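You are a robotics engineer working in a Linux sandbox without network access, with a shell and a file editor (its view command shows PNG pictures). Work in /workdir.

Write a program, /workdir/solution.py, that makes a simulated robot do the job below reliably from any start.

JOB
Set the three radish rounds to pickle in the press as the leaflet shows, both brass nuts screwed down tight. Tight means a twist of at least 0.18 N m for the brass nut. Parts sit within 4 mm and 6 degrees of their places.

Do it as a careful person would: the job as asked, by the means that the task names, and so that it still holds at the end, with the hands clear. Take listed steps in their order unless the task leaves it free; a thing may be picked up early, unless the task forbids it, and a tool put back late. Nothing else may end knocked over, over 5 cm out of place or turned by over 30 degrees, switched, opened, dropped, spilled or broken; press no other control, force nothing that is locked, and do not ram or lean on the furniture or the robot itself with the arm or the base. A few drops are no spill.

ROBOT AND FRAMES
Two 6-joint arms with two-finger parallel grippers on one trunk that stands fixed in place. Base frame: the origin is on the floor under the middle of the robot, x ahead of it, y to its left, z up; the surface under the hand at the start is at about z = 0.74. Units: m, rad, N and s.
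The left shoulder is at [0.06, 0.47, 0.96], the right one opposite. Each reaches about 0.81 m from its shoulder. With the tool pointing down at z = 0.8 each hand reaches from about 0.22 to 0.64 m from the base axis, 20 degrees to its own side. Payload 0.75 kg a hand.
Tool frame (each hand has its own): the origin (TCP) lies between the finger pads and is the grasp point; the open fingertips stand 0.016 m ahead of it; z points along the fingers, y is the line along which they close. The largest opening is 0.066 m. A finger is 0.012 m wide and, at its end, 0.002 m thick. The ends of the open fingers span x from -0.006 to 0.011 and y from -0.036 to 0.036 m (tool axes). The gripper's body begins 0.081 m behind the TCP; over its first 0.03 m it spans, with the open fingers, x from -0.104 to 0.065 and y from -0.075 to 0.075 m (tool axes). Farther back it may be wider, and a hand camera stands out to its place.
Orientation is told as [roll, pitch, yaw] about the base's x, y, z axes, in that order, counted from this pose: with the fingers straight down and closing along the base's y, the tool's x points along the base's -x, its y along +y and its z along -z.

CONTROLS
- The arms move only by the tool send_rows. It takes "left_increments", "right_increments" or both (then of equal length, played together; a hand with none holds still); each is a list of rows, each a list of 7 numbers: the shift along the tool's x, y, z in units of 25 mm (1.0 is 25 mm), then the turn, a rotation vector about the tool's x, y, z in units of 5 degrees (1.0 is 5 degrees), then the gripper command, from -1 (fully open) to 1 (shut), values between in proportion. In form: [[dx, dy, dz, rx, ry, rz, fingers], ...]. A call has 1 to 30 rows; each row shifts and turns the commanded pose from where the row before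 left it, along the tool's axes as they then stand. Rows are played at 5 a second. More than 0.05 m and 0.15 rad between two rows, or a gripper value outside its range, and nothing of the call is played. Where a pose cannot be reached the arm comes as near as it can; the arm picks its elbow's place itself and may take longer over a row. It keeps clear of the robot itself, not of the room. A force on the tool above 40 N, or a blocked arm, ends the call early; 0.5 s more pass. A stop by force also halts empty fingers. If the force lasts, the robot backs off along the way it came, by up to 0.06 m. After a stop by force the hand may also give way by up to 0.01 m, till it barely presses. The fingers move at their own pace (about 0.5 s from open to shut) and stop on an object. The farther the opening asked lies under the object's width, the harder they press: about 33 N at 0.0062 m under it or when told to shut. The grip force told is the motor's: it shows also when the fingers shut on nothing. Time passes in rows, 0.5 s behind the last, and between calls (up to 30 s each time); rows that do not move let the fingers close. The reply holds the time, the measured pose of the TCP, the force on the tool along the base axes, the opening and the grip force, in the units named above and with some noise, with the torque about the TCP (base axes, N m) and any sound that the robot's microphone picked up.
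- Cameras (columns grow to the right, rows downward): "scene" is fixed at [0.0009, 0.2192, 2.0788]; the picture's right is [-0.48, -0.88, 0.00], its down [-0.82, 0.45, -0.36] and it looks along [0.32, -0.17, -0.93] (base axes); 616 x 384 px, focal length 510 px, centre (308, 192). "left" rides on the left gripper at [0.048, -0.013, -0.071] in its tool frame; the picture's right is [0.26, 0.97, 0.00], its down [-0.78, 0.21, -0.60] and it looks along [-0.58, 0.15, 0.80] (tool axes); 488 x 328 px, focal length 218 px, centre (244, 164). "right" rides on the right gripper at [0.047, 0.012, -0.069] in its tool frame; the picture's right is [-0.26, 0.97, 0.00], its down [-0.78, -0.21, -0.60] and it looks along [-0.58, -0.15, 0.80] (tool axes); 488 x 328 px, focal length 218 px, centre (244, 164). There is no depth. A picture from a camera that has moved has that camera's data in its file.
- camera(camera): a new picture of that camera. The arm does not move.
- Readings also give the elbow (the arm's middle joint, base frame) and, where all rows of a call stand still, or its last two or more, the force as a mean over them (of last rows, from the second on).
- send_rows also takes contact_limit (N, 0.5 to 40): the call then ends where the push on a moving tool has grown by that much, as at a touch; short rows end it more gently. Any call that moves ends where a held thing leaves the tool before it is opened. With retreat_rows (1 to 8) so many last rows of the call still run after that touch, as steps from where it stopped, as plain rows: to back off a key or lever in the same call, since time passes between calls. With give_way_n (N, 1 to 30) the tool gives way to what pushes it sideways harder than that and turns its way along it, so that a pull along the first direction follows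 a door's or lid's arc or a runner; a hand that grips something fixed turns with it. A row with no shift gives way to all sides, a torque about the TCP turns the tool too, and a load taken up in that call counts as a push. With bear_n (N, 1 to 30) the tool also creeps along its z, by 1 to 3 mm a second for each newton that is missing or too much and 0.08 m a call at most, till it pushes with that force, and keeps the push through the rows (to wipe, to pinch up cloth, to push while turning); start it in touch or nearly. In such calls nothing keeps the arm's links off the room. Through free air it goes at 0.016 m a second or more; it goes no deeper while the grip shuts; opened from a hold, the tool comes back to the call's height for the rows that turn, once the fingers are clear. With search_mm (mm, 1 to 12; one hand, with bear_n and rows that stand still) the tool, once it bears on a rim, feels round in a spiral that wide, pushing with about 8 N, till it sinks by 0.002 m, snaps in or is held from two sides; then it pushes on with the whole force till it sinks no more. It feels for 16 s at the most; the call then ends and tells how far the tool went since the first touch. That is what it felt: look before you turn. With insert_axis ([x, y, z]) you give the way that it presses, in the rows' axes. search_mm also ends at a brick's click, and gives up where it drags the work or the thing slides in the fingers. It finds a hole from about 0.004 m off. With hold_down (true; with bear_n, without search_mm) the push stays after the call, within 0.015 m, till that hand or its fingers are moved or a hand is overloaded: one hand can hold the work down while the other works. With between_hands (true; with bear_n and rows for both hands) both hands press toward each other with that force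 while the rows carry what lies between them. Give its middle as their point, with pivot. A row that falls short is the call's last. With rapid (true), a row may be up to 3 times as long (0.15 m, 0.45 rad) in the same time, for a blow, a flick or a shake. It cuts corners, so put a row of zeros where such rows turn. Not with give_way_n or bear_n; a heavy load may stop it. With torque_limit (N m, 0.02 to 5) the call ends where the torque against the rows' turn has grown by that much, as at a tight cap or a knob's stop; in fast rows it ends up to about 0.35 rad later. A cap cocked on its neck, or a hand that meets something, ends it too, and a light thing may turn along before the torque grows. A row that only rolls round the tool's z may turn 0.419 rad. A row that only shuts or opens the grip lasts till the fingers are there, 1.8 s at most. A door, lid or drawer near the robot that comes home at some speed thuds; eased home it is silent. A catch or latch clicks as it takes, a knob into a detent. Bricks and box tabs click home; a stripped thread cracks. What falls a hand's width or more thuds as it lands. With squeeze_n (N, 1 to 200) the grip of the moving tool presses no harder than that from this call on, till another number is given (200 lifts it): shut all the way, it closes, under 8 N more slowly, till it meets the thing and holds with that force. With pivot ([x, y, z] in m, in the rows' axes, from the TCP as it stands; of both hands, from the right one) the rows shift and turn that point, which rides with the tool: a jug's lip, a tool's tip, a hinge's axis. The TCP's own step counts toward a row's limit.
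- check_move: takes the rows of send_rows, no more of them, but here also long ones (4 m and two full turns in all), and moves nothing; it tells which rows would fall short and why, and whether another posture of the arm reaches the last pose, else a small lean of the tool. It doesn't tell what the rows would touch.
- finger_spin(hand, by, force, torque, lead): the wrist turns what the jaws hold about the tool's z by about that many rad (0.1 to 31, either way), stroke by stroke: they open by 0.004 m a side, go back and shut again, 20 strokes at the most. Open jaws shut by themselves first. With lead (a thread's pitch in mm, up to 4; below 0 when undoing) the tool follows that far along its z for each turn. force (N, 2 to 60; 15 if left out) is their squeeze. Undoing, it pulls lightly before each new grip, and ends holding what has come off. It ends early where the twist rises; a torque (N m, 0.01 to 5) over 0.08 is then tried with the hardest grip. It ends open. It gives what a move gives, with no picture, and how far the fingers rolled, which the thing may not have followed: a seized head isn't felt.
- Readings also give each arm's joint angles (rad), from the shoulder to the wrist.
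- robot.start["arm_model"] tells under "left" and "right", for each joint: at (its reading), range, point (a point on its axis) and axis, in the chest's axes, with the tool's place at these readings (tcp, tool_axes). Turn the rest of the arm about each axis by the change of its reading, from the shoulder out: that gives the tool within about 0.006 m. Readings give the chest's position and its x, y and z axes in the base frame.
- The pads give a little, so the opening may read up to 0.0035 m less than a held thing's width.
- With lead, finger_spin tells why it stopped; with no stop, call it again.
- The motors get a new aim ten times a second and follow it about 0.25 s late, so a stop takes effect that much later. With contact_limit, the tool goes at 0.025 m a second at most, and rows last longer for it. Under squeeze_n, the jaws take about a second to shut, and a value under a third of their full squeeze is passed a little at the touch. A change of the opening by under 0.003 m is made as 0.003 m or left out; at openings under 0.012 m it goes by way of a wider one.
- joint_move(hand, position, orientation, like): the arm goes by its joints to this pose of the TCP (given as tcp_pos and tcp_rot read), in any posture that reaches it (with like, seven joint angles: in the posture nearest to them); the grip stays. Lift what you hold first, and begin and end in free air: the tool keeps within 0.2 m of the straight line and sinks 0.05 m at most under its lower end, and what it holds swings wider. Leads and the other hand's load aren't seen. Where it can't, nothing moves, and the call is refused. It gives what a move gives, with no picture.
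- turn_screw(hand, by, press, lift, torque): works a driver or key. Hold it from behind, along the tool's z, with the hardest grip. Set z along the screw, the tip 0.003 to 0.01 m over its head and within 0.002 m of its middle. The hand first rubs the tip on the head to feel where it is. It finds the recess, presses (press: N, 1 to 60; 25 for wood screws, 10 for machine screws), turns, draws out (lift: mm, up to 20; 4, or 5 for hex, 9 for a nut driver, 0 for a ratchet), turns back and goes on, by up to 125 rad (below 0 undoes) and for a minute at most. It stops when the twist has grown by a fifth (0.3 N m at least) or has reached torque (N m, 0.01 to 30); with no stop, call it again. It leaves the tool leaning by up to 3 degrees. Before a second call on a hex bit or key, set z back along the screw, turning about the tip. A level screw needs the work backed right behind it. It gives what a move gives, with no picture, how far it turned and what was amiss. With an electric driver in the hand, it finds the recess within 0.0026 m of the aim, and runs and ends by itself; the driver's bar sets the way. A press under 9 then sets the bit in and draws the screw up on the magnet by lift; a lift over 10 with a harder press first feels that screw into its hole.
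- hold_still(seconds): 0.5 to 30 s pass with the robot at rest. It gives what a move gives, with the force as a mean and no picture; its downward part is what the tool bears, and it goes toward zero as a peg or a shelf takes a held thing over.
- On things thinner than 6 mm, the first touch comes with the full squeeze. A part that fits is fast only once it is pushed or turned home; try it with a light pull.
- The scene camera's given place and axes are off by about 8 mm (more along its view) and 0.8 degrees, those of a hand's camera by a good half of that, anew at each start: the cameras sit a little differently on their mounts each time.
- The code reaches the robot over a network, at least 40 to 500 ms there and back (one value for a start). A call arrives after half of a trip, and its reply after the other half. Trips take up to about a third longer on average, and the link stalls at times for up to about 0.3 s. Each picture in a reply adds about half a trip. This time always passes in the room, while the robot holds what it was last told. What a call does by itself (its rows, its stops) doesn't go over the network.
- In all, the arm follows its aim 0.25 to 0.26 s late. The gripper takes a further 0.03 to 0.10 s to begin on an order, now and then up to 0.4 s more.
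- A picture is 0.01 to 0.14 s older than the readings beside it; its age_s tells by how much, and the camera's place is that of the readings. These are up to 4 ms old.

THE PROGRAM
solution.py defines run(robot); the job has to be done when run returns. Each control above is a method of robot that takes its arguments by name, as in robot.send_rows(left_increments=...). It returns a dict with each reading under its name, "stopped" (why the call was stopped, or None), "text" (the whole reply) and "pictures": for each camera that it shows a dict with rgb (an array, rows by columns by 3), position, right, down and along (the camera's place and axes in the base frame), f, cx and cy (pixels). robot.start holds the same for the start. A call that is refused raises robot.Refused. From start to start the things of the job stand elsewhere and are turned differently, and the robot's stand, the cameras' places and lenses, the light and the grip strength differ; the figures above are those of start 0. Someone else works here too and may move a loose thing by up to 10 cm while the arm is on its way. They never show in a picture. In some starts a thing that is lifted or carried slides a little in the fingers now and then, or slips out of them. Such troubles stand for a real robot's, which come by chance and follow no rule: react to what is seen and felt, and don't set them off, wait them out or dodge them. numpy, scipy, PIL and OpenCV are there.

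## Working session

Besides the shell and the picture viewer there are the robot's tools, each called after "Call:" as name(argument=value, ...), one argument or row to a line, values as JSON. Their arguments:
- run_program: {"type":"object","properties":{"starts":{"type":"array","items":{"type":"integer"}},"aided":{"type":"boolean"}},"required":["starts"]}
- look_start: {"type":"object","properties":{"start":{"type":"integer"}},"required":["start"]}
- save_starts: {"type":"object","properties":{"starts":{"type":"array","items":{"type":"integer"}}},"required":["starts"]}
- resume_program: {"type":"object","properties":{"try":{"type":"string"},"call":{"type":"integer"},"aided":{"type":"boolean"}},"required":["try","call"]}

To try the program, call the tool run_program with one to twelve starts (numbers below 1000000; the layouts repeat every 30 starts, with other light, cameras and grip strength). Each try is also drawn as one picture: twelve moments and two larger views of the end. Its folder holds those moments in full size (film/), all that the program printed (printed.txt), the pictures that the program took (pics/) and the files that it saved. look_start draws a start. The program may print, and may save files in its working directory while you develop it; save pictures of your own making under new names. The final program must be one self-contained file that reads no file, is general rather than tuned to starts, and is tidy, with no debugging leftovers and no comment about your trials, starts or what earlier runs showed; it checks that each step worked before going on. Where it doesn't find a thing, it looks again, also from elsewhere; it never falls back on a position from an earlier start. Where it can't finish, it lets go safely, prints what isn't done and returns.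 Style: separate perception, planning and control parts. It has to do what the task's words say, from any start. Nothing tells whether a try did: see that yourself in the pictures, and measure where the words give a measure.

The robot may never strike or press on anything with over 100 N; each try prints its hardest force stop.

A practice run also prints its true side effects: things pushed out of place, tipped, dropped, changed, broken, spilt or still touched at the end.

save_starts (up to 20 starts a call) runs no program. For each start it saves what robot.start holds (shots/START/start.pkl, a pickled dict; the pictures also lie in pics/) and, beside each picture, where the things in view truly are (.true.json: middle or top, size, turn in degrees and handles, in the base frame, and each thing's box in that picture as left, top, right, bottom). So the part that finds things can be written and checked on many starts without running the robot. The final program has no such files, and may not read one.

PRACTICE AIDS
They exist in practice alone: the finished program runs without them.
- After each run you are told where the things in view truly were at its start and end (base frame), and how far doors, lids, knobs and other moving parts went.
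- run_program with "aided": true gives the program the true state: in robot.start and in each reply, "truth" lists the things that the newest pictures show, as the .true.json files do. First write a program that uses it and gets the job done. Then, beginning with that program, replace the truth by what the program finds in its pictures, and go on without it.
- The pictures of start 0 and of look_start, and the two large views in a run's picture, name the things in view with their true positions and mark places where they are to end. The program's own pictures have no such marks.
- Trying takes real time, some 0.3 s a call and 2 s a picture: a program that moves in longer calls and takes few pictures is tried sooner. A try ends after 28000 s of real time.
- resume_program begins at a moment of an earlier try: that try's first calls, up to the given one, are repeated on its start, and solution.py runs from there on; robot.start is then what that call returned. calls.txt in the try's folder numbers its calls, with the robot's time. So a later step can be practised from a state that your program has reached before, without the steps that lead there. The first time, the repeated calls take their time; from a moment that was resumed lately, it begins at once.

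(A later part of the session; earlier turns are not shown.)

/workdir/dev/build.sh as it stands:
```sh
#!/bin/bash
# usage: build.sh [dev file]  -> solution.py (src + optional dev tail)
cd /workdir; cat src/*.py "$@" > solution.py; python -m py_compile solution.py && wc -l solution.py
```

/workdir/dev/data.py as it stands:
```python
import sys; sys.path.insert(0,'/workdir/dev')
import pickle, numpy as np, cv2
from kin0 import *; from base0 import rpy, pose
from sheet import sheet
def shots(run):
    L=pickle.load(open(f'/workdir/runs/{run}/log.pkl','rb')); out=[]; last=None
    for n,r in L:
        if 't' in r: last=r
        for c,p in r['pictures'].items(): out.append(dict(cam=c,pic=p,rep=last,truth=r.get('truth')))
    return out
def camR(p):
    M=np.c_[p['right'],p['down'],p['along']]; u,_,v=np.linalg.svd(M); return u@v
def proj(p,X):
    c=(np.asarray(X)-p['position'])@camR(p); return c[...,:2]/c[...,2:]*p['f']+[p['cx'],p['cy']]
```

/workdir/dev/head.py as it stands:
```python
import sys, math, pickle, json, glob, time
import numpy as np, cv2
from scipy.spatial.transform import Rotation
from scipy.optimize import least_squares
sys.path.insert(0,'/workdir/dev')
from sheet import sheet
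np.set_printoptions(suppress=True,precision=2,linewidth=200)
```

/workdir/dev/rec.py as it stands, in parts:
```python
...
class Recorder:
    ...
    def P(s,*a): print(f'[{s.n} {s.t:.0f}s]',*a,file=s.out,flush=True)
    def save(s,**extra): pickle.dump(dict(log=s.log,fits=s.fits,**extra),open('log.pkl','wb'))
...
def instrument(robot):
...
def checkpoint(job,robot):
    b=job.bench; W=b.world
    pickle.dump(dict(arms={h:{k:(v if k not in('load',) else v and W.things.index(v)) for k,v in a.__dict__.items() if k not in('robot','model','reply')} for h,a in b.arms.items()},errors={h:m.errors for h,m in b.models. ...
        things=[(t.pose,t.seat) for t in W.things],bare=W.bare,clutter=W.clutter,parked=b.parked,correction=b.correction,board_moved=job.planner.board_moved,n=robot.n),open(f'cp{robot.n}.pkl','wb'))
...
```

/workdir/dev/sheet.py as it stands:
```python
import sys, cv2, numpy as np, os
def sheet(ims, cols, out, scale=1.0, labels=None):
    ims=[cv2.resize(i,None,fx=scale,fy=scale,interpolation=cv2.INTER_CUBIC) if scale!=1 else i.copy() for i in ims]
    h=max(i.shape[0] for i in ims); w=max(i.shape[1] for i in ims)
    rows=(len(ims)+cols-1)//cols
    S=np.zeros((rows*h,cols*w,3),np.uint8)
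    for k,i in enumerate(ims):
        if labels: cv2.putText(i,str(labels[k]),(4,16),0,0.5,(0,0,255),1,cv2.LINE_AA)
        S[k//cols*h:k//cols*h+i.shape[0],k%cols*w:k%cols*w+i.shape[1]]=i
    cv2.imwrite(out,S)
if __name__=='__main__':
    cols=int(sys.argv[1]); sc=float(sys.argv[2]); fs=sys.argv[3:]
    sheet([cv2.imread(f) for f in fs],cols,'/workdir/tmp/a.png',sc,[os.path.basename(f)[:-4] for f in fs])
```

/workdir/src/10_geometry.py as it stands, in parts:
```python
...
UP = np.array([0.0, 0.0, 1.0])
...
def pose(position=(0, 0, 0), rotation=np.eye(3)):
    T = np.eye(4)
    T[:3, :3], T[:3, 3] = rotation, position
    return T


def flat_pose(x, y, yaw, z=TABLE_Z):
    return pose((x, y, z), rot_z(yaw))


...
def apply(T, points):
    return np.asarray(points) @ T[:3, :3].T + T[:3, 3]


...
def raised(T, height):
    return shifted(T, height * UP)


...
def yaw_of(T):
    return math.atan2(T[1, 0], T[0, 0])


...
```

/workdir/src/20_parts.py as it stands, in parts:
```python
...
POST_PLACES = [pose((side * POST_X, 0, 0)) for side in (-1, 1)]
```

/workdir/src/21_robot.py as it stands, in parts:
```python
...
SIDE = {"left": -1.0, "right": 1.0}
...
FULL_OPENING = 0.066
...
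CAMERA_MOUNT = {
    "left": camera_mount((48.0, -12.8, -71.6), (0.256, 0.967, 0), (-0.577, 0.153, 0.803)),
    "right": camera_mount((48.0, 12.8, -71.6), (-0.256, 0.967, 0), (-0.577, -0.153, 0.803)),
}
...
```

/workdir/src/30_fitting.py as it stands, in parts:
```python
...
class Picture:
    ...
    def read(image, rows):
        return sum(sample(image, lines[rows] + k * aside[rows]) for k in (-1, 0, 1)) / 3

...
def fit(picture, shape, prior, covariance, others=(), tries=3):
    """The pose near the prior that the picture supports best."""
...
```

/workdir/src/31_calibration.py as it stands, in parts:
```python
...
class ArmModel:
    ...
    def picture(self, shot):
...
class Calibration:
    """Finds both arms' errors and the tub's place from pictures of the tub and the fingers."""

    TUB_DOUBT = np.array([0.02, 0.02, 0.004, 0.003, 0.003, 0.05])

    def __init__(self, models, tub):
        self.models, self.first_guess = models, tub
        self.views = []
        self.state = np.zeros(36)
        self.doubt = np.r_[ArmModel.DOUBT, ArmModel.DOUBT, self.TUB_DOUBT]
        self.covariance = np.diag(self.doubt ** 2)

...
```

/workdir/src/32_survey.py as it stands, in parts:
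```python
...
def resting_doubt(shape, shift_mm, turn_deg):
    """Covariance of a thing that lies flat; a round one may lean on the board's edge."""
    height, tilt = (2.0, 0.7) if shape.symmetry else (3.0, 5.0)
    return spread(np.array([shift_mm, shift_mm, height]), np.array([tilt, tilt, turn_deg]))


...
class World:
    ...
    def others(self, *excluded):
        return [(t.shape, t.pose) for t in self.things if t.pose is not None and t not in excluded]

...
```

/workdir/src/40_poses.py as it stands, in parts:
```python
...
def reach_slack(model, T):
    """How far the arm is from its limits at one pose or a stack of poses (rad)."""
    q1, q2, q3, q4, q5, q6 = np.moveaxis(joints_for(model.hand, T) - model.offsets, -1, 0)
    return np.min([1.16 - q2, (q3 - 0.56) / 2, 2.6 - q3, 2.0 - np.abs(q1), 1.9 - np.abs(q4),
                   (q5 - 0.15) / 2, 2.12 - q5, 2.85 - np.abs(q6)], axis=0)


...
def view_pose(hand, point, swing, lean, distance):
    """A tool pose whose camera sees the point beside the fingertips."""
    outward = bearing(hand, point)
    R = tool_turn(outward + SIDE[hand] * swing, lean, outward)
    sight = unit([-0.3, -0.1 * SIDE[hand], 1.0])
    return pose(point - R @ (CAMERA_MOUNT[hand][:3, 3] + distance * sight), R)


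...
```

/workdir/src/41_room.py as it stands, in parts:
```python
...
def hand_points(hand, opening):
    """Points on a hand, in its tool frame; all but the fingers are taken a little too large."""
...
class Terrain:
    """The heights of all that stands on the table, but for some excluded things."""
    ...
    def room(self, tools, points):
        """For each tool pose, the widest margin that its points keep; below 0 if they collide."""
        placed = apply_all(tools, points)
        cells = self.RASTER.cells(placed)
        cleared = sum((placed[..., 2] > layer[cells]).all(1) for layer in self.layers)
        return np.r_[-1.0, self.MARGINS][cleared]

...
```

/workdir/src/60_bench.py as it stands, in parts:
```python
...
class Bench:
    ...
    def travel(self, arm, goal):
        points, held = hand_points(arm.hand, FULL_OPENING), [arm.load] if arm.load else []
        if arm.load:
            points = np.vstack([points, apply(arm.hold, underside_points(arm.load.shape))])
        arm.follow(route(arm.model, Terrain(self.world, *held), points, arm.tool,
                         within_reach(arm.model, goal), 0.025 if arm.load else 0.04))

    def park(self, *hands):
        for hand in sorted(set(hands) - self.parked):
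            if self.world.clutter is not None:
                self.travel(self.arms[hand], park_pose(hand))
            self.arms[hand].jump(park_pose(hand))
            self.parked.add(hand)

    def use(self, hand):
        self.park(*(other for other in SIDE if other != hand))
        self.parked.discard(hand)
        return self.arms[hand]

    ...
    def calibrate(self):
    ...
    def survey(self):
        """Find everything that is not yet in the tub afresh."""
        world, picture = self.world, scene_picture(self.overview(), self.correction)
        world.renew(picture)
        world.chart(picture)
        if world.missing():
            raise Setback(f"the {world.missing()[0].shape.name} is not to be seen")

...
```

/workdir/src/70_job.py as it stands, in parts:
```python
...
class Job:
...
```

```bash
cd /workdir; cat src/60_bench* src/61_skills* src/70_job* dev/rec.py dev/j1.py dev/show.py dev/trace.py dev/p1.py
```

```text
# ======================================================================================
# Control: moving about the table and looking at it
# ======================================================================================

class Bench:
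    """Both arms, of which one works at a time, and what the cameras tell of the table."""

    # Swing and lean (degrees) and distance of the views from which an arm is calibrated.
    CALIBRATION_VIEWS = ((90, 45, 0.42), (-60, 45, 0.42), (-80, 15, 0.25), (110, 15, 0.25))

    def __init__(self, robot):
        self.robot, self.world = robot, World()
        self.arms = {hand: Arm(robot, hand) for hand in SIDE}
        self.models = {hand: arm.model for hand, arm in self.arms.items()}
        self.parked, self.correction = set(), np.eye(4)

    def travel(self, arm, goal):
        points, held = hand_points(arm.hand, FULL_OPENING), [arm.load] if arm.load else []
        if arm.load:
            points = np.vstack([points, apply(arm.hold, underside_points(arm.load.shape))])
        arm.follow(route(arm.model, Terrain(self.world, *held), points, arm.tool,
                         within_reach(arm.model, goal), 0.025 if arm.load else 0.04))

    def park(self, *hands):
        for hand in sorted(set(hands) - self.parked):
            if self.world.clutter is not None:
                self.travel(self.arms[hand], park_pose(hand))
            self.arms[hand].jump(park_pose(hand))
            self.parked.add(hand)

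    def use(self, hand):
        self.park(*(other for other in SIDE if other != hand))
        self.parked.discard(hand)
        return self.arms[hand]

    def overview(self):
        self.park(*SIDE)
        return self.robot.camera(camera="scene")["pictures"]["scene"]

    def calibrate(self):
        world, record = self.world, self.overview()
        world.search(scene_picture(record), [world.tub])
        if world.tub.pose is None:
            raise Setback("the tub is not to be seen")
        calibration = Calibration(self.models, world.tub.pose)
        for hand in SIDE:
            arm, seen = self.use(hand), 0
            for k, (swing, lean, distance) in enumerate(self.CALIBRATION_VIEWS):
                view = view_pose(hand, world.tub.position + 0.04 * UP, *np.radians([swing, lean]), distance)
                arm.follow(joint_path(arm.true_joints, joints_for(hand, within_reach(arm.model, view)), 0.04))
                shot = arm.shoot()
                if k == 0:
                    calibration.add(shot, finger_shape(shot.opening))
                seen += calibration.add(shot, TUB)
            if seen < 3:
                raise Setback(f"the {hand} camera does not show the tub")
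        self.correction = scene_correction(record, world.tub.pose, calibration.tub)
        world.set_tub(calibration.tub)

    def survey(self):
        """Find everything that is not yet in the tub afresh."""
        world, picture = self.world, scene_picture(self.overview(), self.correction)
        world.renew(picture)
        world.chart(picture)
        if world.missing():
            raise Setback(f"the {world.missing()[0].shape.name} is not to be seen")

    def picture(self, arm):
        """A picture from the hand; what the hand holds is placed in it."""
        picture = arm.model.picture(arm.shoot())
        if arm.load:
            tool, thing = picture.place @ inverse(arm.model.mount), arm.load
            expected = tool @ arm.hold
            sighting = fit(picture, thing.shape, expected, carried(HOLD_DOUBT, tool, expected))
            if sighting.support < 0.4:
                raise Setback(f"the {thing.shape.name} has shifted in the fingers")
            thing.pose, arm.hold = sighting.pose, inverse(tool) @ sighting.pose
        return picture

    def locate(self, picture, thing, shift_mm, turn_deg):
        """Correct the pose of a thing that lies about where it is expected."""
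        seated = [t for t in self.world.things if t.seat is not None] if thing.shape is TUB else []
        sighting = fit(picture, thing.shape, thing.pose, resting_doubt(thing.shape, shift_mm, turn_deg),
                       self.world.others(thing))
        if sighting.support < 0.5 or sighting.count < 12:
            raise Setback(f"the {thing.shape.name} is not where it was")
        thing.pose = sighting.pose
        for other in seated:
            other.pose = thing.pose @ other.seat


# ======================================================================================
# Control: carrying, sliding and drawing things
# ======================================================================================

def approach(bench, arm, thing, local, clearance):
    """Bring the tool over its pose along the thing's axes, by sight; returns that pose."""
    bench.travel(arm, raised(upright(thing.pose) @ local, clearance + 0.045))
    bench.locate(bench.picture(arm), thing, 6, 4)
    hover = within_reach(arm.model, raised(upright(thing.pose) @ local, clearance))
    arm.move(hover)
    arm.settle(hover, 0.003, 0.005, 0.03)
    bench.locate(bench.picture(arm), thing, 2, 1.5)
    return upright(thing.pose) @ local


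def grasp(arm, goal, grips, opening):
    """Go down round the thing and close on it."""
    arm.set_fingers(opening)
    arm.settle(raised(goal, arm.miss(goal)[1]), 0.002, 0.005)
    arm.descend(goal, stride=0.012)
    if arm.miss(goal)[1] > 0.008:
        raise Setback("the fingers came down on something")
    arm.settle(goal, 0.002)
    arm.set_fingers(0.0, squeeze_n=grips.squeeze)
    if abs(arm.opening - grips.width) > 0.005:
        raise Setback("the fingers did not close on the part")


def rise(arm, height):
    arm.move(within_reach(arm.model, raised(arm.tool, height)), 0.01)


def depth_of(shape, grip):
    """How far the fingertips reach below the thing's top."""
    return shape.corners[:, 2].max() - apply(grip, [0, 0, FINGERTIP])[2] + 0.004


def pick(bench, carry):
    thing, arm = carry.thing, bench.use(carry.hand)
    thing.pose = thing.pose @ carry.turn
    arm.set_fingers(FULL_OPENING)
    goal = approach(bench, arm, thing, carry.grip, depth_of(thing.shape, carry.grip) + 0.012)
    grasp(arm, goal, GRIPS[thing.shape], carry.opening)
    arm.load, arm.hold = thing, inverse(carry.grip)
    rise(arm, 0.03)
    return arm


def release(arm, gap):
    thing, depth = arm.load, depth_of(arm.load.shape, inverse(arm.hold))
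    thing.pose, arm.load = arm.tool @ arm.hold, None
    arm.set_fingers(GRIPS[thing.shape].width + gap)
    return depth


def put_down(bench, arm, target):
    thing = arm.load
    bench.travel(arm, raised(target @ inverse(arm.hold), 0.035))
    bench.picture(arm)
    goal = target @ inverse(arm.hold)
    arm.move(raised(goal, 0.012))
    arm.descend(raised(goal, -0.016))
    rise(arm, release(arm, 0.014) + 0.03)
    arm.set_fingers(FULL_OPENING)
    thing.pose = flat_pose(*thing.position[:2], yaw_of(thing.pose), target[2, 3])
    bench.locate(bench.picture(arm), thing, 4, 3)


def line_up(bench, arm, local, height):
    """Hold the load so high over its pose along the tub's axes, by sight; returns the tool's goal."""
    tub = bench.world.tub
    bench.travel(arm, raised(tub.pose @ local @ inverse(arm.hold), height + 0.025))
    for doubt in (4, 2):
        bench.locate(bench.picture(arm), tub, doubt, doubt / 2)
        goal = tub.pose @ local @ inverse(arm.hold)
        arm.settle(raised(goal, height), 0.001)
    return goal


def put_in_tub(bench, arm, seat, local):
    thing, tub = arm.load, bench.world.tub
    goal = line_up(bench, arm, local, seat.entry + 0.008)
    arm.descend(raised(goal, 0.006))
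    arm.settle(raised(goal, arm.miss(goal)[1]), 0.001)
    arm.descend(raised(goal, -0.016), stride=0.006)
    if arm.miss(goal)[1] > 0.008:
        raise Setback(f"the {thing.shape.name} does not go in")
    release(arm, 0.005)
    rise(arm, 0.075)
    arm.set_fingers(FULL_OPENING)
    picture = bench.picture(arm)
    thing.pose = tub.pose @ local
    bench.locate(picture, tub, 2, 1)
    bench.locate(picture, thing, 3, 2)
    thing.seat = inverse(tub.pose) @ thing.pose


def slide(bench, plan):
    """Press shut fingertips on the thing and take it along."""
    thing, arm = plan.thing, bench.use(plan.hand)
    arm.set_fingers(FULL_OPENING)
    press = approach(bench, arm, thing, inverse(upright(thing.pose)) @ plan.press, 0.02)
    arm.set_fingers(0.0, squeeze_n=200)
    arm.descend(raised(press, -0.016))
    press = arm.tool
    arm.push(press, raised(press, -0.011))
    haul(arm, shifted(press, plan.shift))
    thing.pose = shifted(thing.pose, (arm.tool - press)[:3, 3] * [1, 1, 0])
    rise(arm, 0.05)


def haul(arm, goal):
    """Draw something along the table; the command leads by as much as friction needs."""
    way = unit((goal - arm.tool)[:3, 3] * [1, 1, 0])
    aim = arm.aim
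    start = arm.tool
    for _ in range(6):
        rest = (goal - arm.tool)[:3, 3] * [1, 1, 0]
        if rest @ way < 0.003 or np.linalg.norm(forward(arm.hand, arm.aim)[:3, 3] - forward(arm.hand, arm.joints)[:3, 3]) > 0.06:
            break
        arm.push(arm.tool, shifted(arm.tool, rest), 0.008)
    arm.relax()


def drag(bench, plan):
    """Take the tub by a post and draw it along."""
    tub, arm = bench.world.tub, bench.use(plan.hand)
    arm.set_fingers(FULL_OPENING)
    local = plan.post @ plan.grip
    goal = approach(bench, arm, tub, local, depth_of(TUB, local) + 0.012)
    grasp(arm, goal, GRIPS[POST], GRIPS[POST].width + 0.016)
    start = arm.tool
    haul(arm, shifted(start, plan.shift))
    post = (tub.pose @ plan.post + arm.tool - start)[:2, 3]
    along = unit(post - (tub.pose @ inverse(plan.post))[:2, 3]) * np.sign(plan.post[0, 3])
    bench.world.set_tub(flat_pose(*(post - along * plan.post[0, 3]), math.atan2(*along[::-1]), tub.pose[2, 3]))
    arm.set_fingers(GRIPS[POST].width + 0.016)
    rise(arm, depth_of(TUB, local) + 0.03)
    arm.set_fingers(FULL_OPENING)
    bench.locate(bench.picture(arm), tub, 8, 5)


# ======================================================================================
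# The job
# ======================================================================================

class Job:
    def __init__(self, robot):
        self.bench = Bench(robot)
        self.world = self.bench.world
        self.planner = Planner(self.world, self.bench.models)

    def perform(self, move):
        bench = self.bench
        if isinstance(move, Slide):
            slide(bench, move)
            bench.survey()
        elif isinstance(move, Drag):
            drag(bench, move)
        elif move.seat is None:
            put_down(bench, pick(bench, move), move.target)
        else:
            local = inverse(self.world.tub.pose) @ move.target
            put_in_tub(bench, pick(bench, move), move.seat, local)

    def place_tub(self):
        for _ in range(8):
            move = self.planner.tub_move()
            if move is None:
                return
            self.perform(move)

    def fill(self, seat):
        for _ in range(8):
            move = self.planner.next_move([t for t in self.world.things
                                           if t.shape is seat.shape and t.seat is None], seat)
            if move is None:
                break
            self.perform(move)
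            if isinstance(move, Carry) and move.seat:
                return
        raise Setback("no way was found")

import pickle, time, traceback
np.set_printoptions(suppress=True,precision=1,linewidth=200)
class Recorder:
    def __init__(s,robot): s._r=robot; s.start=robot.start; s.Refused=robot.Refused; s.log=[('start',{},robot.start)]; s.out=open('dev.txt','w'); s.truth=robot.start.get('truth'); s.t=0; s.n=0; s.fits=[]
    def __getattr__(s,name):
        if name.startswith('__'): raise AttributeError(name)
        def call(**kw):
            rep=getattr(s._r,name)(**kw); s.n+=1; s.log.append((name,kw,{k:v for k,v in dict(rep).items() if k!='pictures' or name=='camera'})); s.truth=rep.get('truth') or s.truth; s.t=rep.get('t',s.t); return rep
        return call
    def P(s,*a): print(f'[{s.n} {s.t:.0f}s]',*a,file=s.out,flush=True)
    def save(s,**extra): pickle.dump(dict(log=s.log,fits=s.fits,**extra),open('log.pkl','wb'))
_SH={'press tub':TUB,'drain grid':GRID,'radish round':RADISH,'pressing plate':PLATE,'cross bar':BAR,'brass nut':NUT,'small cutting board':BOARD}
def instrument(robot):
    G=globals(); P=robot.P; old_fit=G['fit']
    def fit_(picture,shape,prior,cov,others=(),tries=3):
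        s=old_fit(picture,shape,prior,cov,others,tries)
        if picture.rgb.shape[0]==328 and shape.name!='fingers' and abs(picture.place[2,3])>.1:
            d=difference(prior,s.pose); tr=[t for t in robot.truth or [] if _SH.get(t['name']) is shape]; e=''
            if tr:
                c=apply(s.pose,[0,0,shape.corners[:,2].max()/2]); t=min(tr,key=lambda t:np.linalg.norm(c-t['centre'])); e=f"err {(c-t['centre'])*1e3} yaw {math.degrees(wrap(yaw_of(s.pose)-math.radians(t['yaw']),math.pi)) if shape.symmetry else 0:.1f} tilt {math.degrees(tilt_of(s.pose)):.1f}/{t.get('tilt')}"
            robot.fits.append(dict(n=robot.n,place=picture.place,lens=picture.lens,blocked=np.packbits(picture.blocked),shape=shape.name,prior=prior,cov=cov,pose=s.pose,others=[(a.name,b) for a,b in others],truth=robot.truth))
            P('   fit',shape.name[:5],f'{s.support:.2f}/{s.count}',d[:3]*1e3,np.degrees(d[3:]),e)
        return s
    G['fit']=fit_
    for name in ('settle','descend'):
        def wrapm(old,name=name):
            def f(self,goal,*a,**k):
                n=robot.n; r=old(self,goal,*a,**k); P('  ',name,self.hand[0],robot.n-n,np.array(self.miss(goal))*1e3,r if r is not None else ''); return r
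            return f
        setattr(Arm,name,wrapm(getattr(Arm,name)))
    old_f=Arm.set_fingers
    def sf(self,o,**k):
        n=robot.n; old_f(self,o,**k)
        if robot.n>n and o<.066: P('   fingers',round(o*1e3),'->',round(self.opening*1e3,1),self.reply[self.hand+'_gripper_force'])
    Arm.set_fingers=sf
    old_p=Job.perform
    def perform(self,m):
        checkpoint(self,robot)
        if isinstance(m,Carry): P('CARRY',m.thing.shape.name,m.hand,'lean',round(math.degrees(math.asin(-m.grip[2,0]))),'merit',round(m.merit,1),m.thing.position[:2]*1e3,'->',m.seat.name if m.seat else m.target[:2,3]*1e3)
        elif isinstance(m,Slide): P('SLIDE',m.thing.shape.name,m.hand,round(math.degrees(math.acos(-m.press[2,2]))),m.thing.position[:2]*1e3,m.shift[:2]*1e3)
        else: P('DRAG',m.hand,m.shift[:2]*1e3)
        old_p(self,m)
    Job.perform=perform
def checkpoint(job,robot):
    b=job.bench; W=b.world
    pickle.dump(dict(arms={h:{k:(v if k not in('load',) else v and W.things.index(v)) for k,v in a.__dict__.items() if k not in('robot','model','reply')} for h,a in b.arms.items()},errors={h:m.errors for h,m in b.models.items()},
        things=[(t.pose,t.seat) for t in W.things],bare=W.bare,clutter=W.clutter,parked=b.parked,correction=b.correction,board_moved=job.planner.board_moved,n=robot.n),open(f'cp{robot.n}.pkl','wb'))
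def restore(job,robot,path):
    d=pickle.load(open(path,'rb')); b=job.bench; W=b.world
    for h,a in b.arms.items():
        a.__dict__.update(d['arms'][h]); a.model.errors=d['errors'][h]
        if a.load is not None: a.load=W.things[a.load]
    for t,(p,s) in zip(W.things,d['things']): t.pose,t.seat=p,s
    W.bare,W.clutter,b.parked,b.correction,job.planner.board_moved=d['bare'],d['clutter'],d['parked'],d['correction'],d['board_moved']; robot.n=d['n']
def run(robot):
    robot=Recorder(robot); instrument(robot); job=Job(robot); P=robot.P
    try:
        job.bench.calibrate(); job.bench.survey(); P('surveyed')
        job.place_tub()
        for s in (GRID_SEAT,*RADISH_SEATS,PLATE_SEAT): job.fill(s)
        checkpoint(job,robot); job.bench.park(*SIDE)
    except Exception: P(traceback.format_exc())
    finally: robot.save(errors={h:m.errors for h,m in job.bench.models.items()})
exec(open('/workdir/dev/lib.py').read())
NAMED={s.name:s for s in (TUB,GRID,RADISH,PLATE,BAR,NUT,BOARD)}
def load(run):
    d=pickle.load(open(glob.glob(f'/workdir/runs/{run}*/log.pkl')[0],'rb')); off=d.get('offset',0)
    for f in d['fits']:
        rep=d['log'][f['n']-off][2]; f['hand']=list(rep['pictures'])[0]; f['rec']=rep['pictures'][f['hand']]; p=Picture(f['rec']['rgb'],f['place'],f['lens']); p.blocked=np.unpackbits(f['blocked']).reshape(328,488); f['pic']=p
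        f['others']=[(NAMED[a],b) for a,b in f['others']]; f['shape']=NAMED[f['shape']]
    return d
if __name__=='__main__':
    d=load(sys.argv[1]); ns=eval(sys.argv[2]); z=float(sys.argv[3]) if len(sys.argv)>3 else 1; ims=[]
    for n in ns:
        fs=[f for f in d['fits'] if f['n']==n]
        if fs: ims.append(overlay(fs[0]['pic'],[(f['shape'],f['pose'],match_edges(f['pic'],f['shape'],f['pose'],spread(.1,.1),f['others'])) for f in fs],z))
        else: ims.append(cv2.resize(list(d['log'][n-d.get('offset',0)][2]['pictures'].values())[0]['rgb'][:,:,::-1].astype(np.uint8),(int(488*z),int(328*z))))
    sheet(ims,max(1,int(1950//(488*z))),'/workdir/tmp/a.png',1,ns)
exec(open('/workdir/dev/lib.py').read())
def trace(run,a,b):
    d=pickle.load(open(glob.glob(f'/workdir/runs/{run}*/log.pkl')[0],'rb')); off=d.get('offset',0); cmd={h:read_pose(d['log'][0][2],h) for h in SIDE}; last={}
    for n,(name,kw,rep) in enumerate(d['log']):
        n+=off
        for h in SIDE:
            if name=='joint_move' and kw['hand']==h: cmd[h]=pose(kw['position'],Rotation.from_euler('xyz',kw['orientation']).as_matrix()@POINTING_DOWN)
            elif name=='send_rows' and h+'_increments' in kw:
                for r in kw[h+'_increments']: cmd[h]=nudged(cmd[h],np.r_[np.array(r[:3])*.025,np.radians(r[3:6])*5])
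            elif not(name=='finger_spin' and kw['hand']==h): continue
            q=joints_for(h,read_pose(rep,h)); c=joints_for(h,cmd[h]); T=forward(h,q+d['errors'][h][:6])
            if a<=n<=b and h in last: print(n,h[0],len(kw.get(h+'_increments',[])),'daim',((c-last[h][0])*1e3).round().astype(int),'dq',((q-last[h][1])*1e3).round().astype(int),'lag',((c-q)*1e3).round().astype(int),(T[:3,3]*1e3).round(1),'F',np.round(rep[h+'_ft_force']).astype(int),rep['stopped'] or '')
            last[h]=(c,q)
if __name__=='__main__': trace(sys.argv[1],int(sys.argv[2]),int(sys.argv[3]))
exec(open('/workdir/dev/lib.py').read())
from lay import layout
def true_world(s):
    W=World(); R=TopView.RASTER; c=np.zeros(R.shape,np.uint8); pts=R.points(0)
    for t in layout(s):
        T=flat_pose(*t['centre'][:2],math.radians(t['yaw']),t['centre'][2]-t['size'][2]/2)
        if t['name'] in SH:
            th=next((x for x in W.things if x.shape is SH[t['name']] and x.pose is None),None)
            if th: th.pose=T; T[2,3]=TABLE_Z+(0.006 if T[2,3]>.7445 else 0.003 if T[2,3]>.7415 else 0)
        else: cv2.fillConvexPoly(c,R.hull(apply(T,np.array([[1,1,0],[1,-1,0],[-1,1,0],[-1,-1,0]])*(np.array(t['size'])/2+.006))),1)
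    c[(pts[...,0]>.715)&(np.abs(pts[...,1]+.02)<.19)]=1
    d=cv2.distanceTransform(c,cv2.DIST_L2,3)*R.cell
    W.clutter=c*(TABLE_Z+.06+np.where(pts[...,0]>.7,1.4,.3)*d); W.bare=(c==0)&(pts[...,0]>.25); return W
def lean_of(G): return round(math.degrees(math.asin(G[2,0]*-1)))
def play(s,seed=0,shake=False):
    W=true_world(s); rng=np.random.default_rng(seed+s); M={h:ArmModel(h) for h in SIDE}
    for m in M.values(): m.errors[:6]=rng.normal(size=6)*np.radians([1,.8,1,3,2,3])
    P=Planner(W,M); out=[]; t0=time.time(); W.tub.pose[2,3]=TABLE_Z
    def do(m):
        if isinstance(m,Carry):
            out.append(f"{m.thing.shape.name[:3]}{'' if m.seat else '>'}{m.hand[0].upper()}{lean_of(m.grip)}({m.merit:.1f})"); m.thing.pose=m.target
            if m.seat: m.thing.seat=inverse(W.tub.pose)@m.target
        elif isinstance(m,Slide): out.append(f"slide-{m.thing.shape.name[:3]}{m.hand[0].upper()}{round(math.degrees(math.acos(-m.press[2,2])))}{(m.shift[:2]*100).round().astype(int)}"); m.thing.pose=shifted(m.thing.pose,m.shift)
        else:
            out.append(f"drag{m.hand[0].upper()}{lean_of(m.grip)}{(m.shift[:2]*1e3).round().astype(int)}"); a=(W.tub.pose@m.post)[:3,3]+m.shift; b=(W.tub.pose@inverse(m.post))[:3,3]; u=unit(a-b)*np.sign(m.post[0,3])
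            W.set_tub(flat_pose(*(a-u*m.post[0,3])[:2],math.atan2(u[1],u[0])))
    for k in range(8):
        m=P.tub_move()
        if m is None: break
        do(m)
    out.append(f'tub{(W.tub.position[:2]*1e3).round().astype(int)}')
    for st in [GRID_SEAT,*RADISH_SEATS,PLATE_SEAT,BAR_SEAT,*NUT_SEATS]:
        for k in range(7):
            ths=[t for t in W.things if t.shape is st.shape and t.seat is None]
            if shake and k==0:
                t=ths[0]; te=Terrain(W,t); c=shifted(flat_pose(*t.position[:2],yaw_of(t.pose)),np.c_[rng.uniform(-.07,.07,(200,2)),np.zeros(200)]); c=c[(te.crowding(t.shape,c,.005)==0)&(c[:,0,3]<.68)]
                if len(c): t.pose=c[0]
            m=P.next_move(ths,st)
            if m is None: out.append('FAIL:'+st.name); t=ths[0]; t.seat=st.pose; t.pose=W.tub.pose@st.pose; break
            do(m)
            if getattr(m,'seat',None): break
        else: out.append('LOOP')
    print(s,*out,f'{time.time()-t0:.0f}s',flush=True)
if __name__=='__main__':
    for s in eval(sys.argv[1]): play(s,shake=len(sys.argv)>2)
```

```bash
cd /workdir; cat dev/lib.py dev/lay.py; ls runs; ls runs/015*; cat runs/015*/dev.txt; ls shots | head -50
```

```text
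import os; os.environ.setdefault('OMP_NUM_THREADS','1')
exec(open('/workdir/dev/head.py').read())
for _f in sorted(glob.glob('/workdir/src/*.py')): exec(compile(open(_f).read(),_f,'exec'))
from data import shots
def mkshot(s):
    h=s['cam']; return Shot(h,s['pic']['rgb'],told_lens(s['pic']),joints_for(h,read_pose(s['rep'],h)),s['rep'][h+'_opening'])
SH={'press tub':TUB,'drain grid':GRID,'radish round':RADISH,'pressing plate':PLATE,'cross bar':BAR,'brass nut':NUT,'small cutting board':BOARD}
def truth(things):
    return [(SH[t['name']],flat_pose(*t['centre'][:2],math.radians(t['yaw']),t['centre'][2]-t['size'][2]/2)) for t in things if t['name'] in SH]
def start_truth(s): return truth(json.load(open(f'/workdir/shots/{s%30}/pics/000_scene.true.json'))['things'])
def overlay(pic,items,z=1,im=None):
    if im is None:
        im=cv2.resize(np.ascontiguousarray(pic.rgb[:,:,::-1]).astype(np.uint8),None,fx=z,fy=z,interpolation=cv2.INTER_CUBIC)
    P=lambda u:tuple(np.round((u+.5)*z-.5).clip(-1e4,1e4).astype(int))
    for shape,T,m in items:
        for u in pic.project(T,shape.point[visible_edges(pic,shape,T,())]): cv2.circle(im,P(u),0 if z<2 else 1,(0,0,255),-1)
        if m is not None:
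            for u in m.pixel: cv2.circle(im,P(u),0 if z<2 else 1,(255,0,255) if shape is GRID else (0,255,0),-1)
    return im
exec(open('/workdir/dev/head.py').read())
def layout(s):
    seen={}
    for c in ('scene','left','right'):
        for t in json.load(open(f'/workdir/shots/{s}/pics/000_{c}.true.json'))['things']: seen[(t['name'],tuple(t['centre']))]=t
    return list(seen.values())
COL={'press tub':(40,60,140),'drain grid':(0,160,0),'pressing plate':(80,180,220),'cross bar':(20,30,90),'brass nut':(0,170,255),'radish round':(200,0,200),'small cutting board':(220,140,60)}
if __name__=='__main__':
    ims=[]
    for s in range(30):
        im=np.full((210,380,3),235,np.uint8); P=lambda x,y:(int(190-y*380),int(210-(x-0.24)*380))
        for sy in (-.47,.47):
            for r,c in ((.593,(0,0,0)),(.69,(160,160,160))): cv2.circle(im,P(.06,sy),int(r*380),c,1)
        for t in sorted(layout(s),key=lambda t:t['centre'][2]):
            c=COL.get(t['name'],(150,150,150)); a=np.radians(t['yaw']); R=np.array([[np.cos(a),-np.sin(a)],[np.sin(a),np.cos(a)]])
            if t['name'] in('radish round','brass nut'): cv2.circle(im,P(*t['centre'][:2]),int(t['size'][0]*190),c,-1)
            else: cv2.fillPoly(im,[np.array([P(*(t['centre'][:2]+R@(np.array(k)*t['size'][:2]/2))) for k in ((1,1),(1,-1),(-1,-1),(-1,1))])],c)
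        cv2.rectangle(im,(0,0),(379,209),(0,0,0),1); ims.append(im)
    sheet(ims,5,'/workdir/tmp/a.png',1,list(range(30)))
003_start3
004_start0
005_start11
006_start7
007_start7
008_start7
009_start7
010_start0
010_start21
011_start21
012_start21
013_start21
014_start21
014_start5
015_start7
calls.txt
cp116.pkl
cp24.pkl
cp48.pkl
cp71.pkl
cp93.pkl
dev.txt
film
film.png
log.pkl
pics
printed.txt
solution.py
[24 64s] surveyed
[24 64s] CARRY bar right lean -8 merit 3.7 [ 500.6 -124.5] -> [ 585. -130.]
[26 74s]    fit bar 1.00/100 [ 1.8 -0.2  2.6] [-0.2  0.3  0.4] err [ 1.6 -4.2  2.9] yaw -0.6 tilt 1.0/0
[28 77s]    settle r 1 [ 1.1 -1.7  5.1] 
[29 77s]    fit bar 1.00/95 [ 1.   0.6 -0.8] [-0.1 -0.  -0.1] err [ 0.7 -4.8  2.1] yaw -0.8 tilt 0.9/0
[30 78s]    fingers 48 -> 48.1 0.0
[30 78s]    settle r 0 [1.1 0.  6.4] 
[33 82s]    descend r 3 [ 0.2  1.4 -2.7] False
[33 82s]    settle r 0 [ 0.2  1.4 -2.7] 
[34 84s]    fingers 0 -> 31.0 33.0
[39 103s]    fit bar 1.00/77 [ 1.  -0.8 -0.2] [-1.7  1.7  0.4] err [ 0.6 -9.4  3. ] yaw -1.4 tilt 2.5/1
[44 109s]    descend r 4 [ 2.8 17.1 -3.1] True
[45 110s]    fingers 46 -> 46.1 0.1
[48 113s]    fit bar 1.00/91 [-1.   0.3  3.4] [-0.1  1.4 -0.1] err [ 1.5 -9.   3.4] yaw -0.8 tilt 1.4/0
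[48 113s] DRAG right [-10.7 -34.7]
[52 129s]    fit tub 1.00/177 [-0.6  1.8  0.1] [0.6 0.1 0. ] err [ 5.6 -4.2  5.1] yaw -1.3 tilt 0.6/0
[54 132s]    settle r 1 [0.7 1.5 6.3] 
[55 132s]    fit tub 0.94/163 [-0.3  0.6  0.1] [0. 0. 0.] err [ 5.  -4.4  5.2] yaw -1.3 tilt 0.5/0
[56 134s]    fingers 34 -> 33.9 0.1
[56 134s]    settle r 0 [0.6 0.  7.1] 
[62 141s]    descend r 6 [2.  1.4 1.5] False
[62 141s]    settle r 0 [2.  1.4 1.5] 
[63 142s]    fingers 0 -> 17.7 32.5
[68 149s]    fingers 34 -> 33.6 0.1
[71 152s]    fit tub 0.99/182 [0.4 0.2 0.3] [-0.5 -0.1  0.6] err [ 5.3 -4.2  5.5] yaw -0.3 tilt 0.5/0
[71 152s] DRAG right [ 8.  -4.5]
[74 161s]    fit tub 0.99/91 [-0.  -0.7 -1.2] [-0.3  0.2 -0.1] err [ 5.7 -4.1  4.4] yaw -0.5 tilt 0.8/0
[75 163s]    settle r 0 [ 1.9  1.8 -9.7] 
[76 163s]    fit tub 0.89/68 [-0.4  0.6 -0.3] [-0.  -0.1  0.1] err [ 5.1 -4.5  4. ] yaw -0.4 tilt 0.8/0
[77 165s]    fingers 34 -> 33.6 0.1
[78 166s]    settle r 1 [ 0.5 -0.9 -4.5] 
[84 173s]    descend r 6 [ 2.2  0.2 -1.1] False
[85 174s]    settle r 1 [ 1.7 -1.2  1. ] 
[86 175s]    fingers 0 -> 17.7 33.0
[90 180s]    fingers 34 -> 33.6 0.1
[93 184s]    fit tub 0.89/68 [-0.   0.3  0.2] [-0.8  0.1  0. ] err [ 4.2 -5.   4.2] yaw -0.5 tilt 0.8/0
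[93 184s] DRAG left [-15.4  -1.5]
[97 197s]    fit tub 0.97/171 [1.6 1.1 1.5] [ 0.2 -0.5 -0.2] err [ 3.3 -3.9  5.7] yaw -0.7 tilt 0.7/0
[98 199s]    settle l 0 [1.8 1.6 1.1] 
[99 199s]    fit tub 0.98/161 [ 0.3  0.  -0.2] [ 0.1 -0.1 -0. ] err [ 3.4 -3.7  5.5] yaw -0.7 tilt 0.8/0
[100 201s]    fingers 34 -> 33.9 0.0
[100 201s]    settle l 0 [ 1.6  0.  -1.9] 
[106 208s]    descend l 6 [ 0.2  2.  -2.4] False
[106 208s]    settle l 0 [ 0.2  2.  -2.4] 
[107 209s]    fingers 0 -> 17.7 33.0
[113 216s]    fingers 34 -> 33.6 0.1
[116 220s]    fit tub 0.98/162 [-0.3 -0.4 -0.2] [-0.7 -0.6 -0.1] err [ 4.1 -3.9  5.3] yaw -1.2 tilt 0.9/0
[116 220s] CARRY grid left lean -20 merit 3.5 [522.4 314.9] -> the grid in the tub
[118 226s]    fit grid 0.85/124 [ 7.1 -1.9  1. ] [ 0.3 -0.3  0.4] err [5.9 0.3 2.3] yaw -0.5 tilt 0.2/0
[119 228s]    settle l 0 [ 1.5  0.9 -3.3] 
[120 228s]    fit grid 0.84/109 [-1.1 -0.2 -0.5] [0.  0.  0.1] err [6.9 0.2 1.7] yaw -0.4 tilt 0.3/0
[121 230s]    fingers 19 -> 18.6 0.1
[121 230s]    settle l 0 [ 0.2  0.  -0.7] 
[124 233s]    descend l 3 [ 2.6  3.9 -0.5] False
[130 239s]    settle l 6 [ 2.7  3.3 -5.3] 
[131 242s]    fingers 0 -> 3.2 20.6
[135 252s]    fit grid 0.70/52 [-2.5 -0.5 -4.7] [-0.5  0.5 -0.7] err [ 6.7 -4.  -0.1] yaw -0.9 tilt 1.0/1
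[135 252s]    fit tub 0.31/5 [-1.1 -0.  -0.1] [ 0.   0.  -0.3] err [ 4.  -5.   5.2] yaw -1.5 tilt 0.9/0
[135 252s] Traceback (most recent call last):
  File "solution.py", line 1885, in run
    for s in (GRID_SEAT,*RADISH_SEATS,PLATE_SEAT): job.fill(s)
                                                   ~~~~~~~~^^^
  File "solution.py", line 1821, in fill
    self.perform(move)
    ~~~~~~~~~~~~^^^^^^
  File "solution.py", line 1867, in perform
    old_p(self,m)
    ~~~~~^^^^^^^^
  File "solution.py", line 1806, in perform
    put_in_tub(bench, pick(bench, move), move.seat, local)
    ~~~~~~~~~~^^^^^^^^^^^^^^^^^^^^^^^^^^^^^^^^^^^^^^^^^^^^
  File "solution.py", line 1724, in put_in_tub
    goal = line_up(bench, arm, local, seat.entry + 0.008)
  File "solution.py", line 1716, in line_up
    bench.locate(bench.picture(arm), tub, doubt, doubt / 2)
    ~~~~~~~~~~~~^^^^^^^^^^^^^^^^^^^^^^^^^^^^^^^^^^^^^^^^^^^
  File "solution.py", line 1637, in locate
    raise Setback(f"the {thing.shape.name} is not where it was")
<run_path>.Setback: the tub is not where it was

0
1
10
11
12
13
14
15
16
17
18
19
2
20
21
22
23
24
25
26
27
28
29
3
4
5
6
7
8
9
```

View /workdir/start0/pics/000_scene.png

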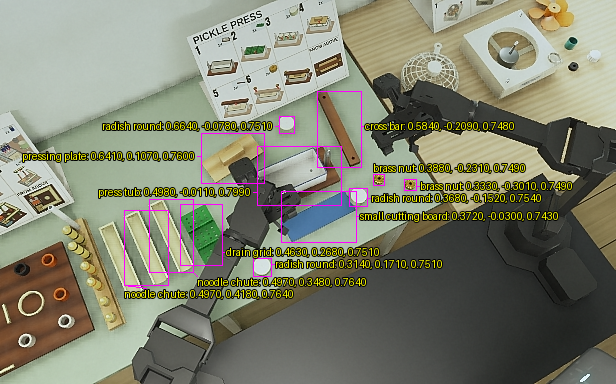

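```bash
cd /workdir; python dev/show.py 015 "[29,39,55,118,120,135]" 1.3; cat dev/head.py
```

```text
import sys, math, pickle, json, glob, time
import numpy as np, cv2
from scipy.spatial.transform import Rotation
from scipy.optimize import least_squares
sys.path.insert(0,'/workdir/dev')
from sheet import sheet
np.set_printoptions(suppress=True,precision=2,linewidth=200)
```

View /workdir/tmp/a.png

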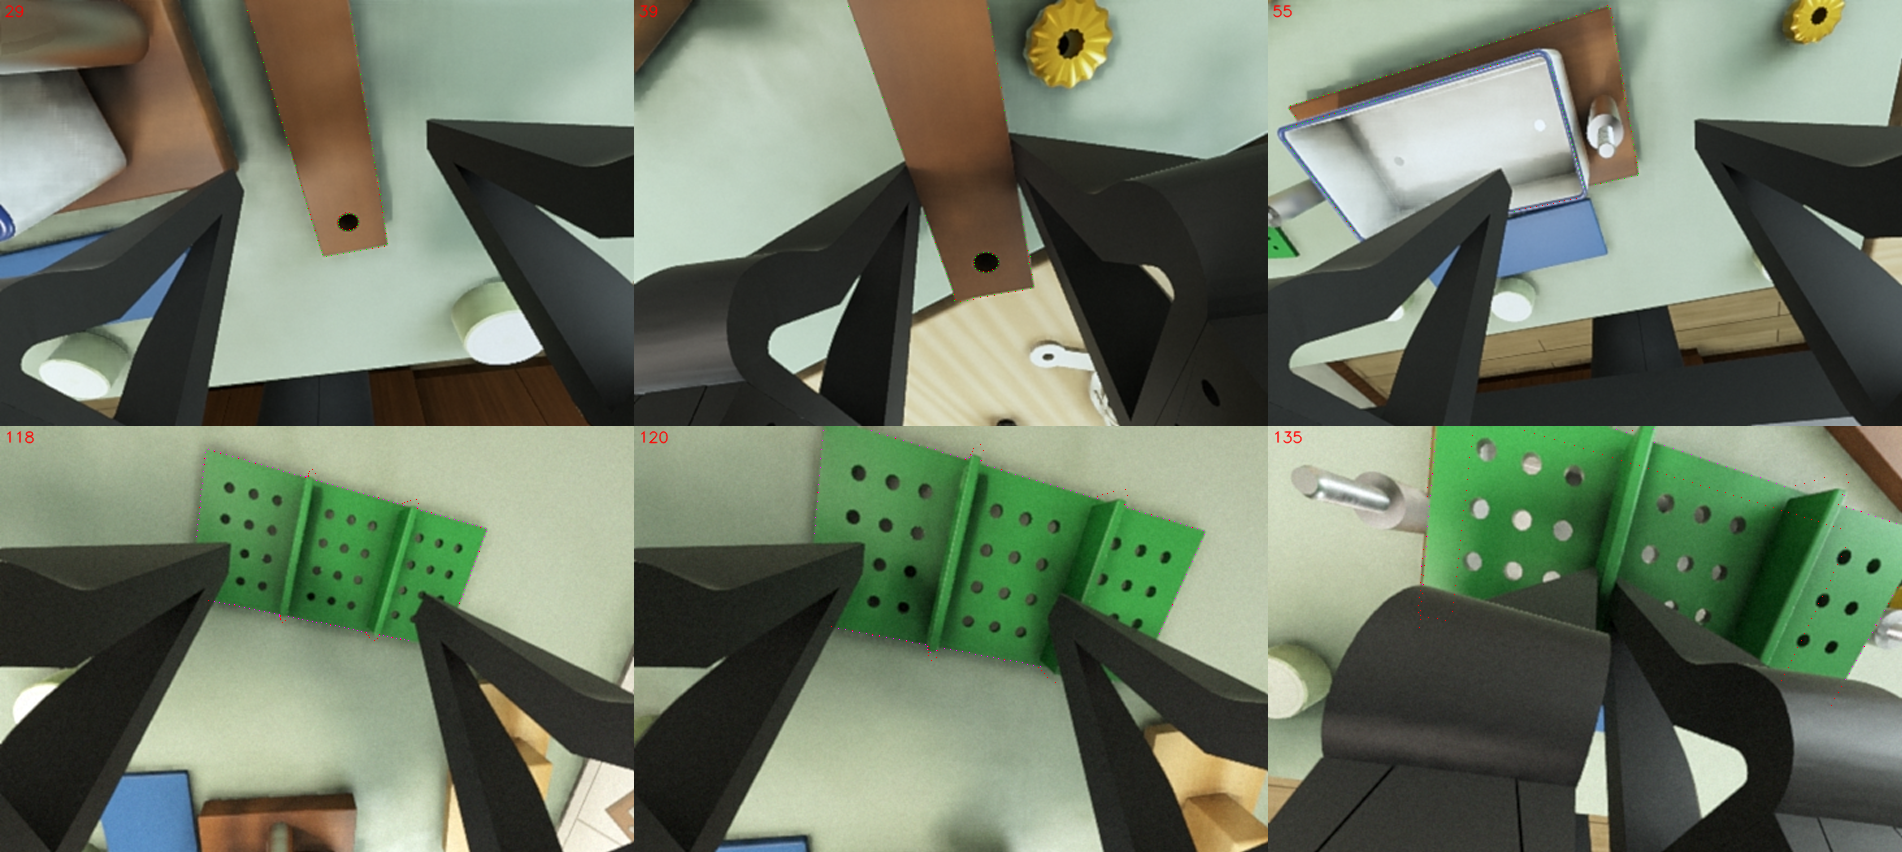

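```bash
cd /workdir; python - <<'E'
import re
p='src/31_calibration.py'; s=open(p).read()
s=s.replace("TUB_DOUBT = np.array([0.02, 0.02, 0.004, 0.003, 0.003, 0.05])","TUB_DOUBT = np.array([0.02, 0.02, 0.0007, 0.001, 0.001, 0.05])")
s=s.replace("self.models, self.first_guess = models, tub\n","self.models, self.first_guess = models, flat_pose(*tub[:2, 3], yaw_of(tub))\n")
open(p,'w').write(s)
E
cat > dev/d1.py <<'E'
def run(robot):
    robot=Recorder(robot); instrument(robot); job=Job(robot); P=robot.P; b=job.bench; W=job.world
    try:
        b.calibrate(); b.survey(); P('surveyed'); checkpoint(job,robot)
        rng=np.random.default_rng(1); te=Terrain(W)
        jobs=[(W.grid,W.grid.position+.01*UP,.19,5),(W.plate,W.plate.position+.02*UP,.19,5),(W.nuts[0],W.nuts[0].position+.01*UP,.14,4),(W.radishes[0],W.radishes[0].position+.01*UP,.15,3)]
        jobs+=[(W.tub,apply(W.tub.pose@p,[0,0,.085]),.16,4) for p in POST_PLACES]
        for hand in SIDE:
            arm=b.use(hand)
            for th,pt,d,n in jobs:
                if (pt[1]>0)!=(hand=='left'): continue
                c=[]
                for k in range(600):
                    sw,le=rng.uniform(-2.5,2.5),rng.uniform(-.3,1.15); T=view_pose(hand,pt,sw,le,d)
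                    if reach_slack(arm.model,T)>.05 and reach_slack(arm.model,raised(T,.05))>0 and te.room(raised(T,-.01)[None],hand_points(hand,FULL_OPENING))[0]>=.012: c.append(T)
                if not c: P('no view',th.shape.name); continue
                eyes=np.array([(T@CAMERA_MOUNT[hand])[:3,3] for T in c]); ch=[int(eyes[:,2].argmin())]
                while len(ch)<n: ch.append(int(np.min([np.linalg.norm(eyes-eyes[j],axis=1) for j in ch],0).argmax()))
                for j in ch:
                    b.travel(arm,c[j]); pic=b.picture(arm); fit(pic,th.shape,th.pose,resting_doubt(th.shape,5,3),W.others(th))
        b.park(*SIDE)
    except Exception: P(traceback.format_exc())
    finally: robot.save(errors={h:m.errors for h,m in job.bench.models.items()})
E
dev/build.sh dev/rec.py dev/d1.py; python dev/trace.py 015 121 134
```

```text
1902 solution.py
121 l 1 daim [0 0 0 0 0 0] dq [ 0  2 -1 -4  2  6] lag [-4 -8 -4  0  5 -1] [487.1 309.3 796.1] F [0 0 1] 
122 l 3 daim [  0  28 -13  -1 -14   6] dq [ -1  29  -4   3 -10   2] lag [ -4  -8 -13  -4   0   3] [485.3 309.8 783.4] F [-3  2  2] 
123 l 3 daim [  0  26   0 -10 -30  16] dq [  0  27  -3  -6 -25   9] lag [-3 -9 -9 -8 -4 10] [486.7 309.4 771.5] F [-2  2  0] 
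124 l 2 daim [  0  16  10  -8 -20  15] dq [  0   8   0  -9 -19  15] lag [-4 -1  1 -7 -5 11] [489.3 308.5 767.8] F [-2 -1  6] 
125 l 2 daim [ 0  7  2  4  0 -5] dq [ 1  0  1 -3 -1  4] lag [-4  5  2  0 -4  1] [489.4 308.6 767.5] F [ 0 -1  9] 
126 l 2 daim [ 0  7  2  4  2 -4] dq [ 0 -1  2 -1 -3  1] lag [-4 13  2  5  0 -4] [489.5 308.7 767.4] F [-1 -2 13] 
127 l 2 daim [ 0  7  0  5  4 -5] dq [ 0  5 -9  2 12 -5] lag [-4 15 11  9 -7 -4] [489.6 308.8 767.3] F [-2 -1 18] 
128 l 2 daim [  0   0  14   1 -15   5] dq [ 0 -1  2  0 -3  0] lag [ -4  16  23  10 -18   1] [489.6 308.8 767.2] F [ 2 -2 20] 
129 l 2 daim [  0   0  14   1 -13   1] dq [ -2  -9  16  -1 -22   0] lag [ -2  24  21  12 -10   2] [489.6 309.2 767.2] F [ 1 -1 23] 
130 l 2 daim [  0  12 -16  11  16 -10] dq [-1  3 -7  6 10 -9] lag [ 0 33 12 18 -4  0] [489.6 309.2 767.2] F [ 0  0 22] 
131 l 1 daim [0 0 0 0 0 0] dq [ 1  1  0  6 15 -1] lag [ -1  32  12  11 -20   1] [486.4 309.9 767.3] F [-5  0 28] 
132 l 5 daim [  0 -77  -3  14  61 -28] dq [  0 -10   5  29  39 -27] lag [ -1 -35   4  -4   2  -1] [477.4 311.5 770.6] F [ 2 -2 -3] 
133 l 30 daim [  422    60  -523    48   105 -1068] dq [  414    32  -513    49   110 -1072] lag [ 8 -7 -6 -4 -2  4] [458.1  45.5 892. ] F [0 0 0] 
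134 l 3 daim [  0  25  37  -8 -58  21] dq [  2  29  30 -10 -57  22] lag [  6 -12   0  -2  -4   3] [458.2  44.2 867.4] F [1 0 0] 
```

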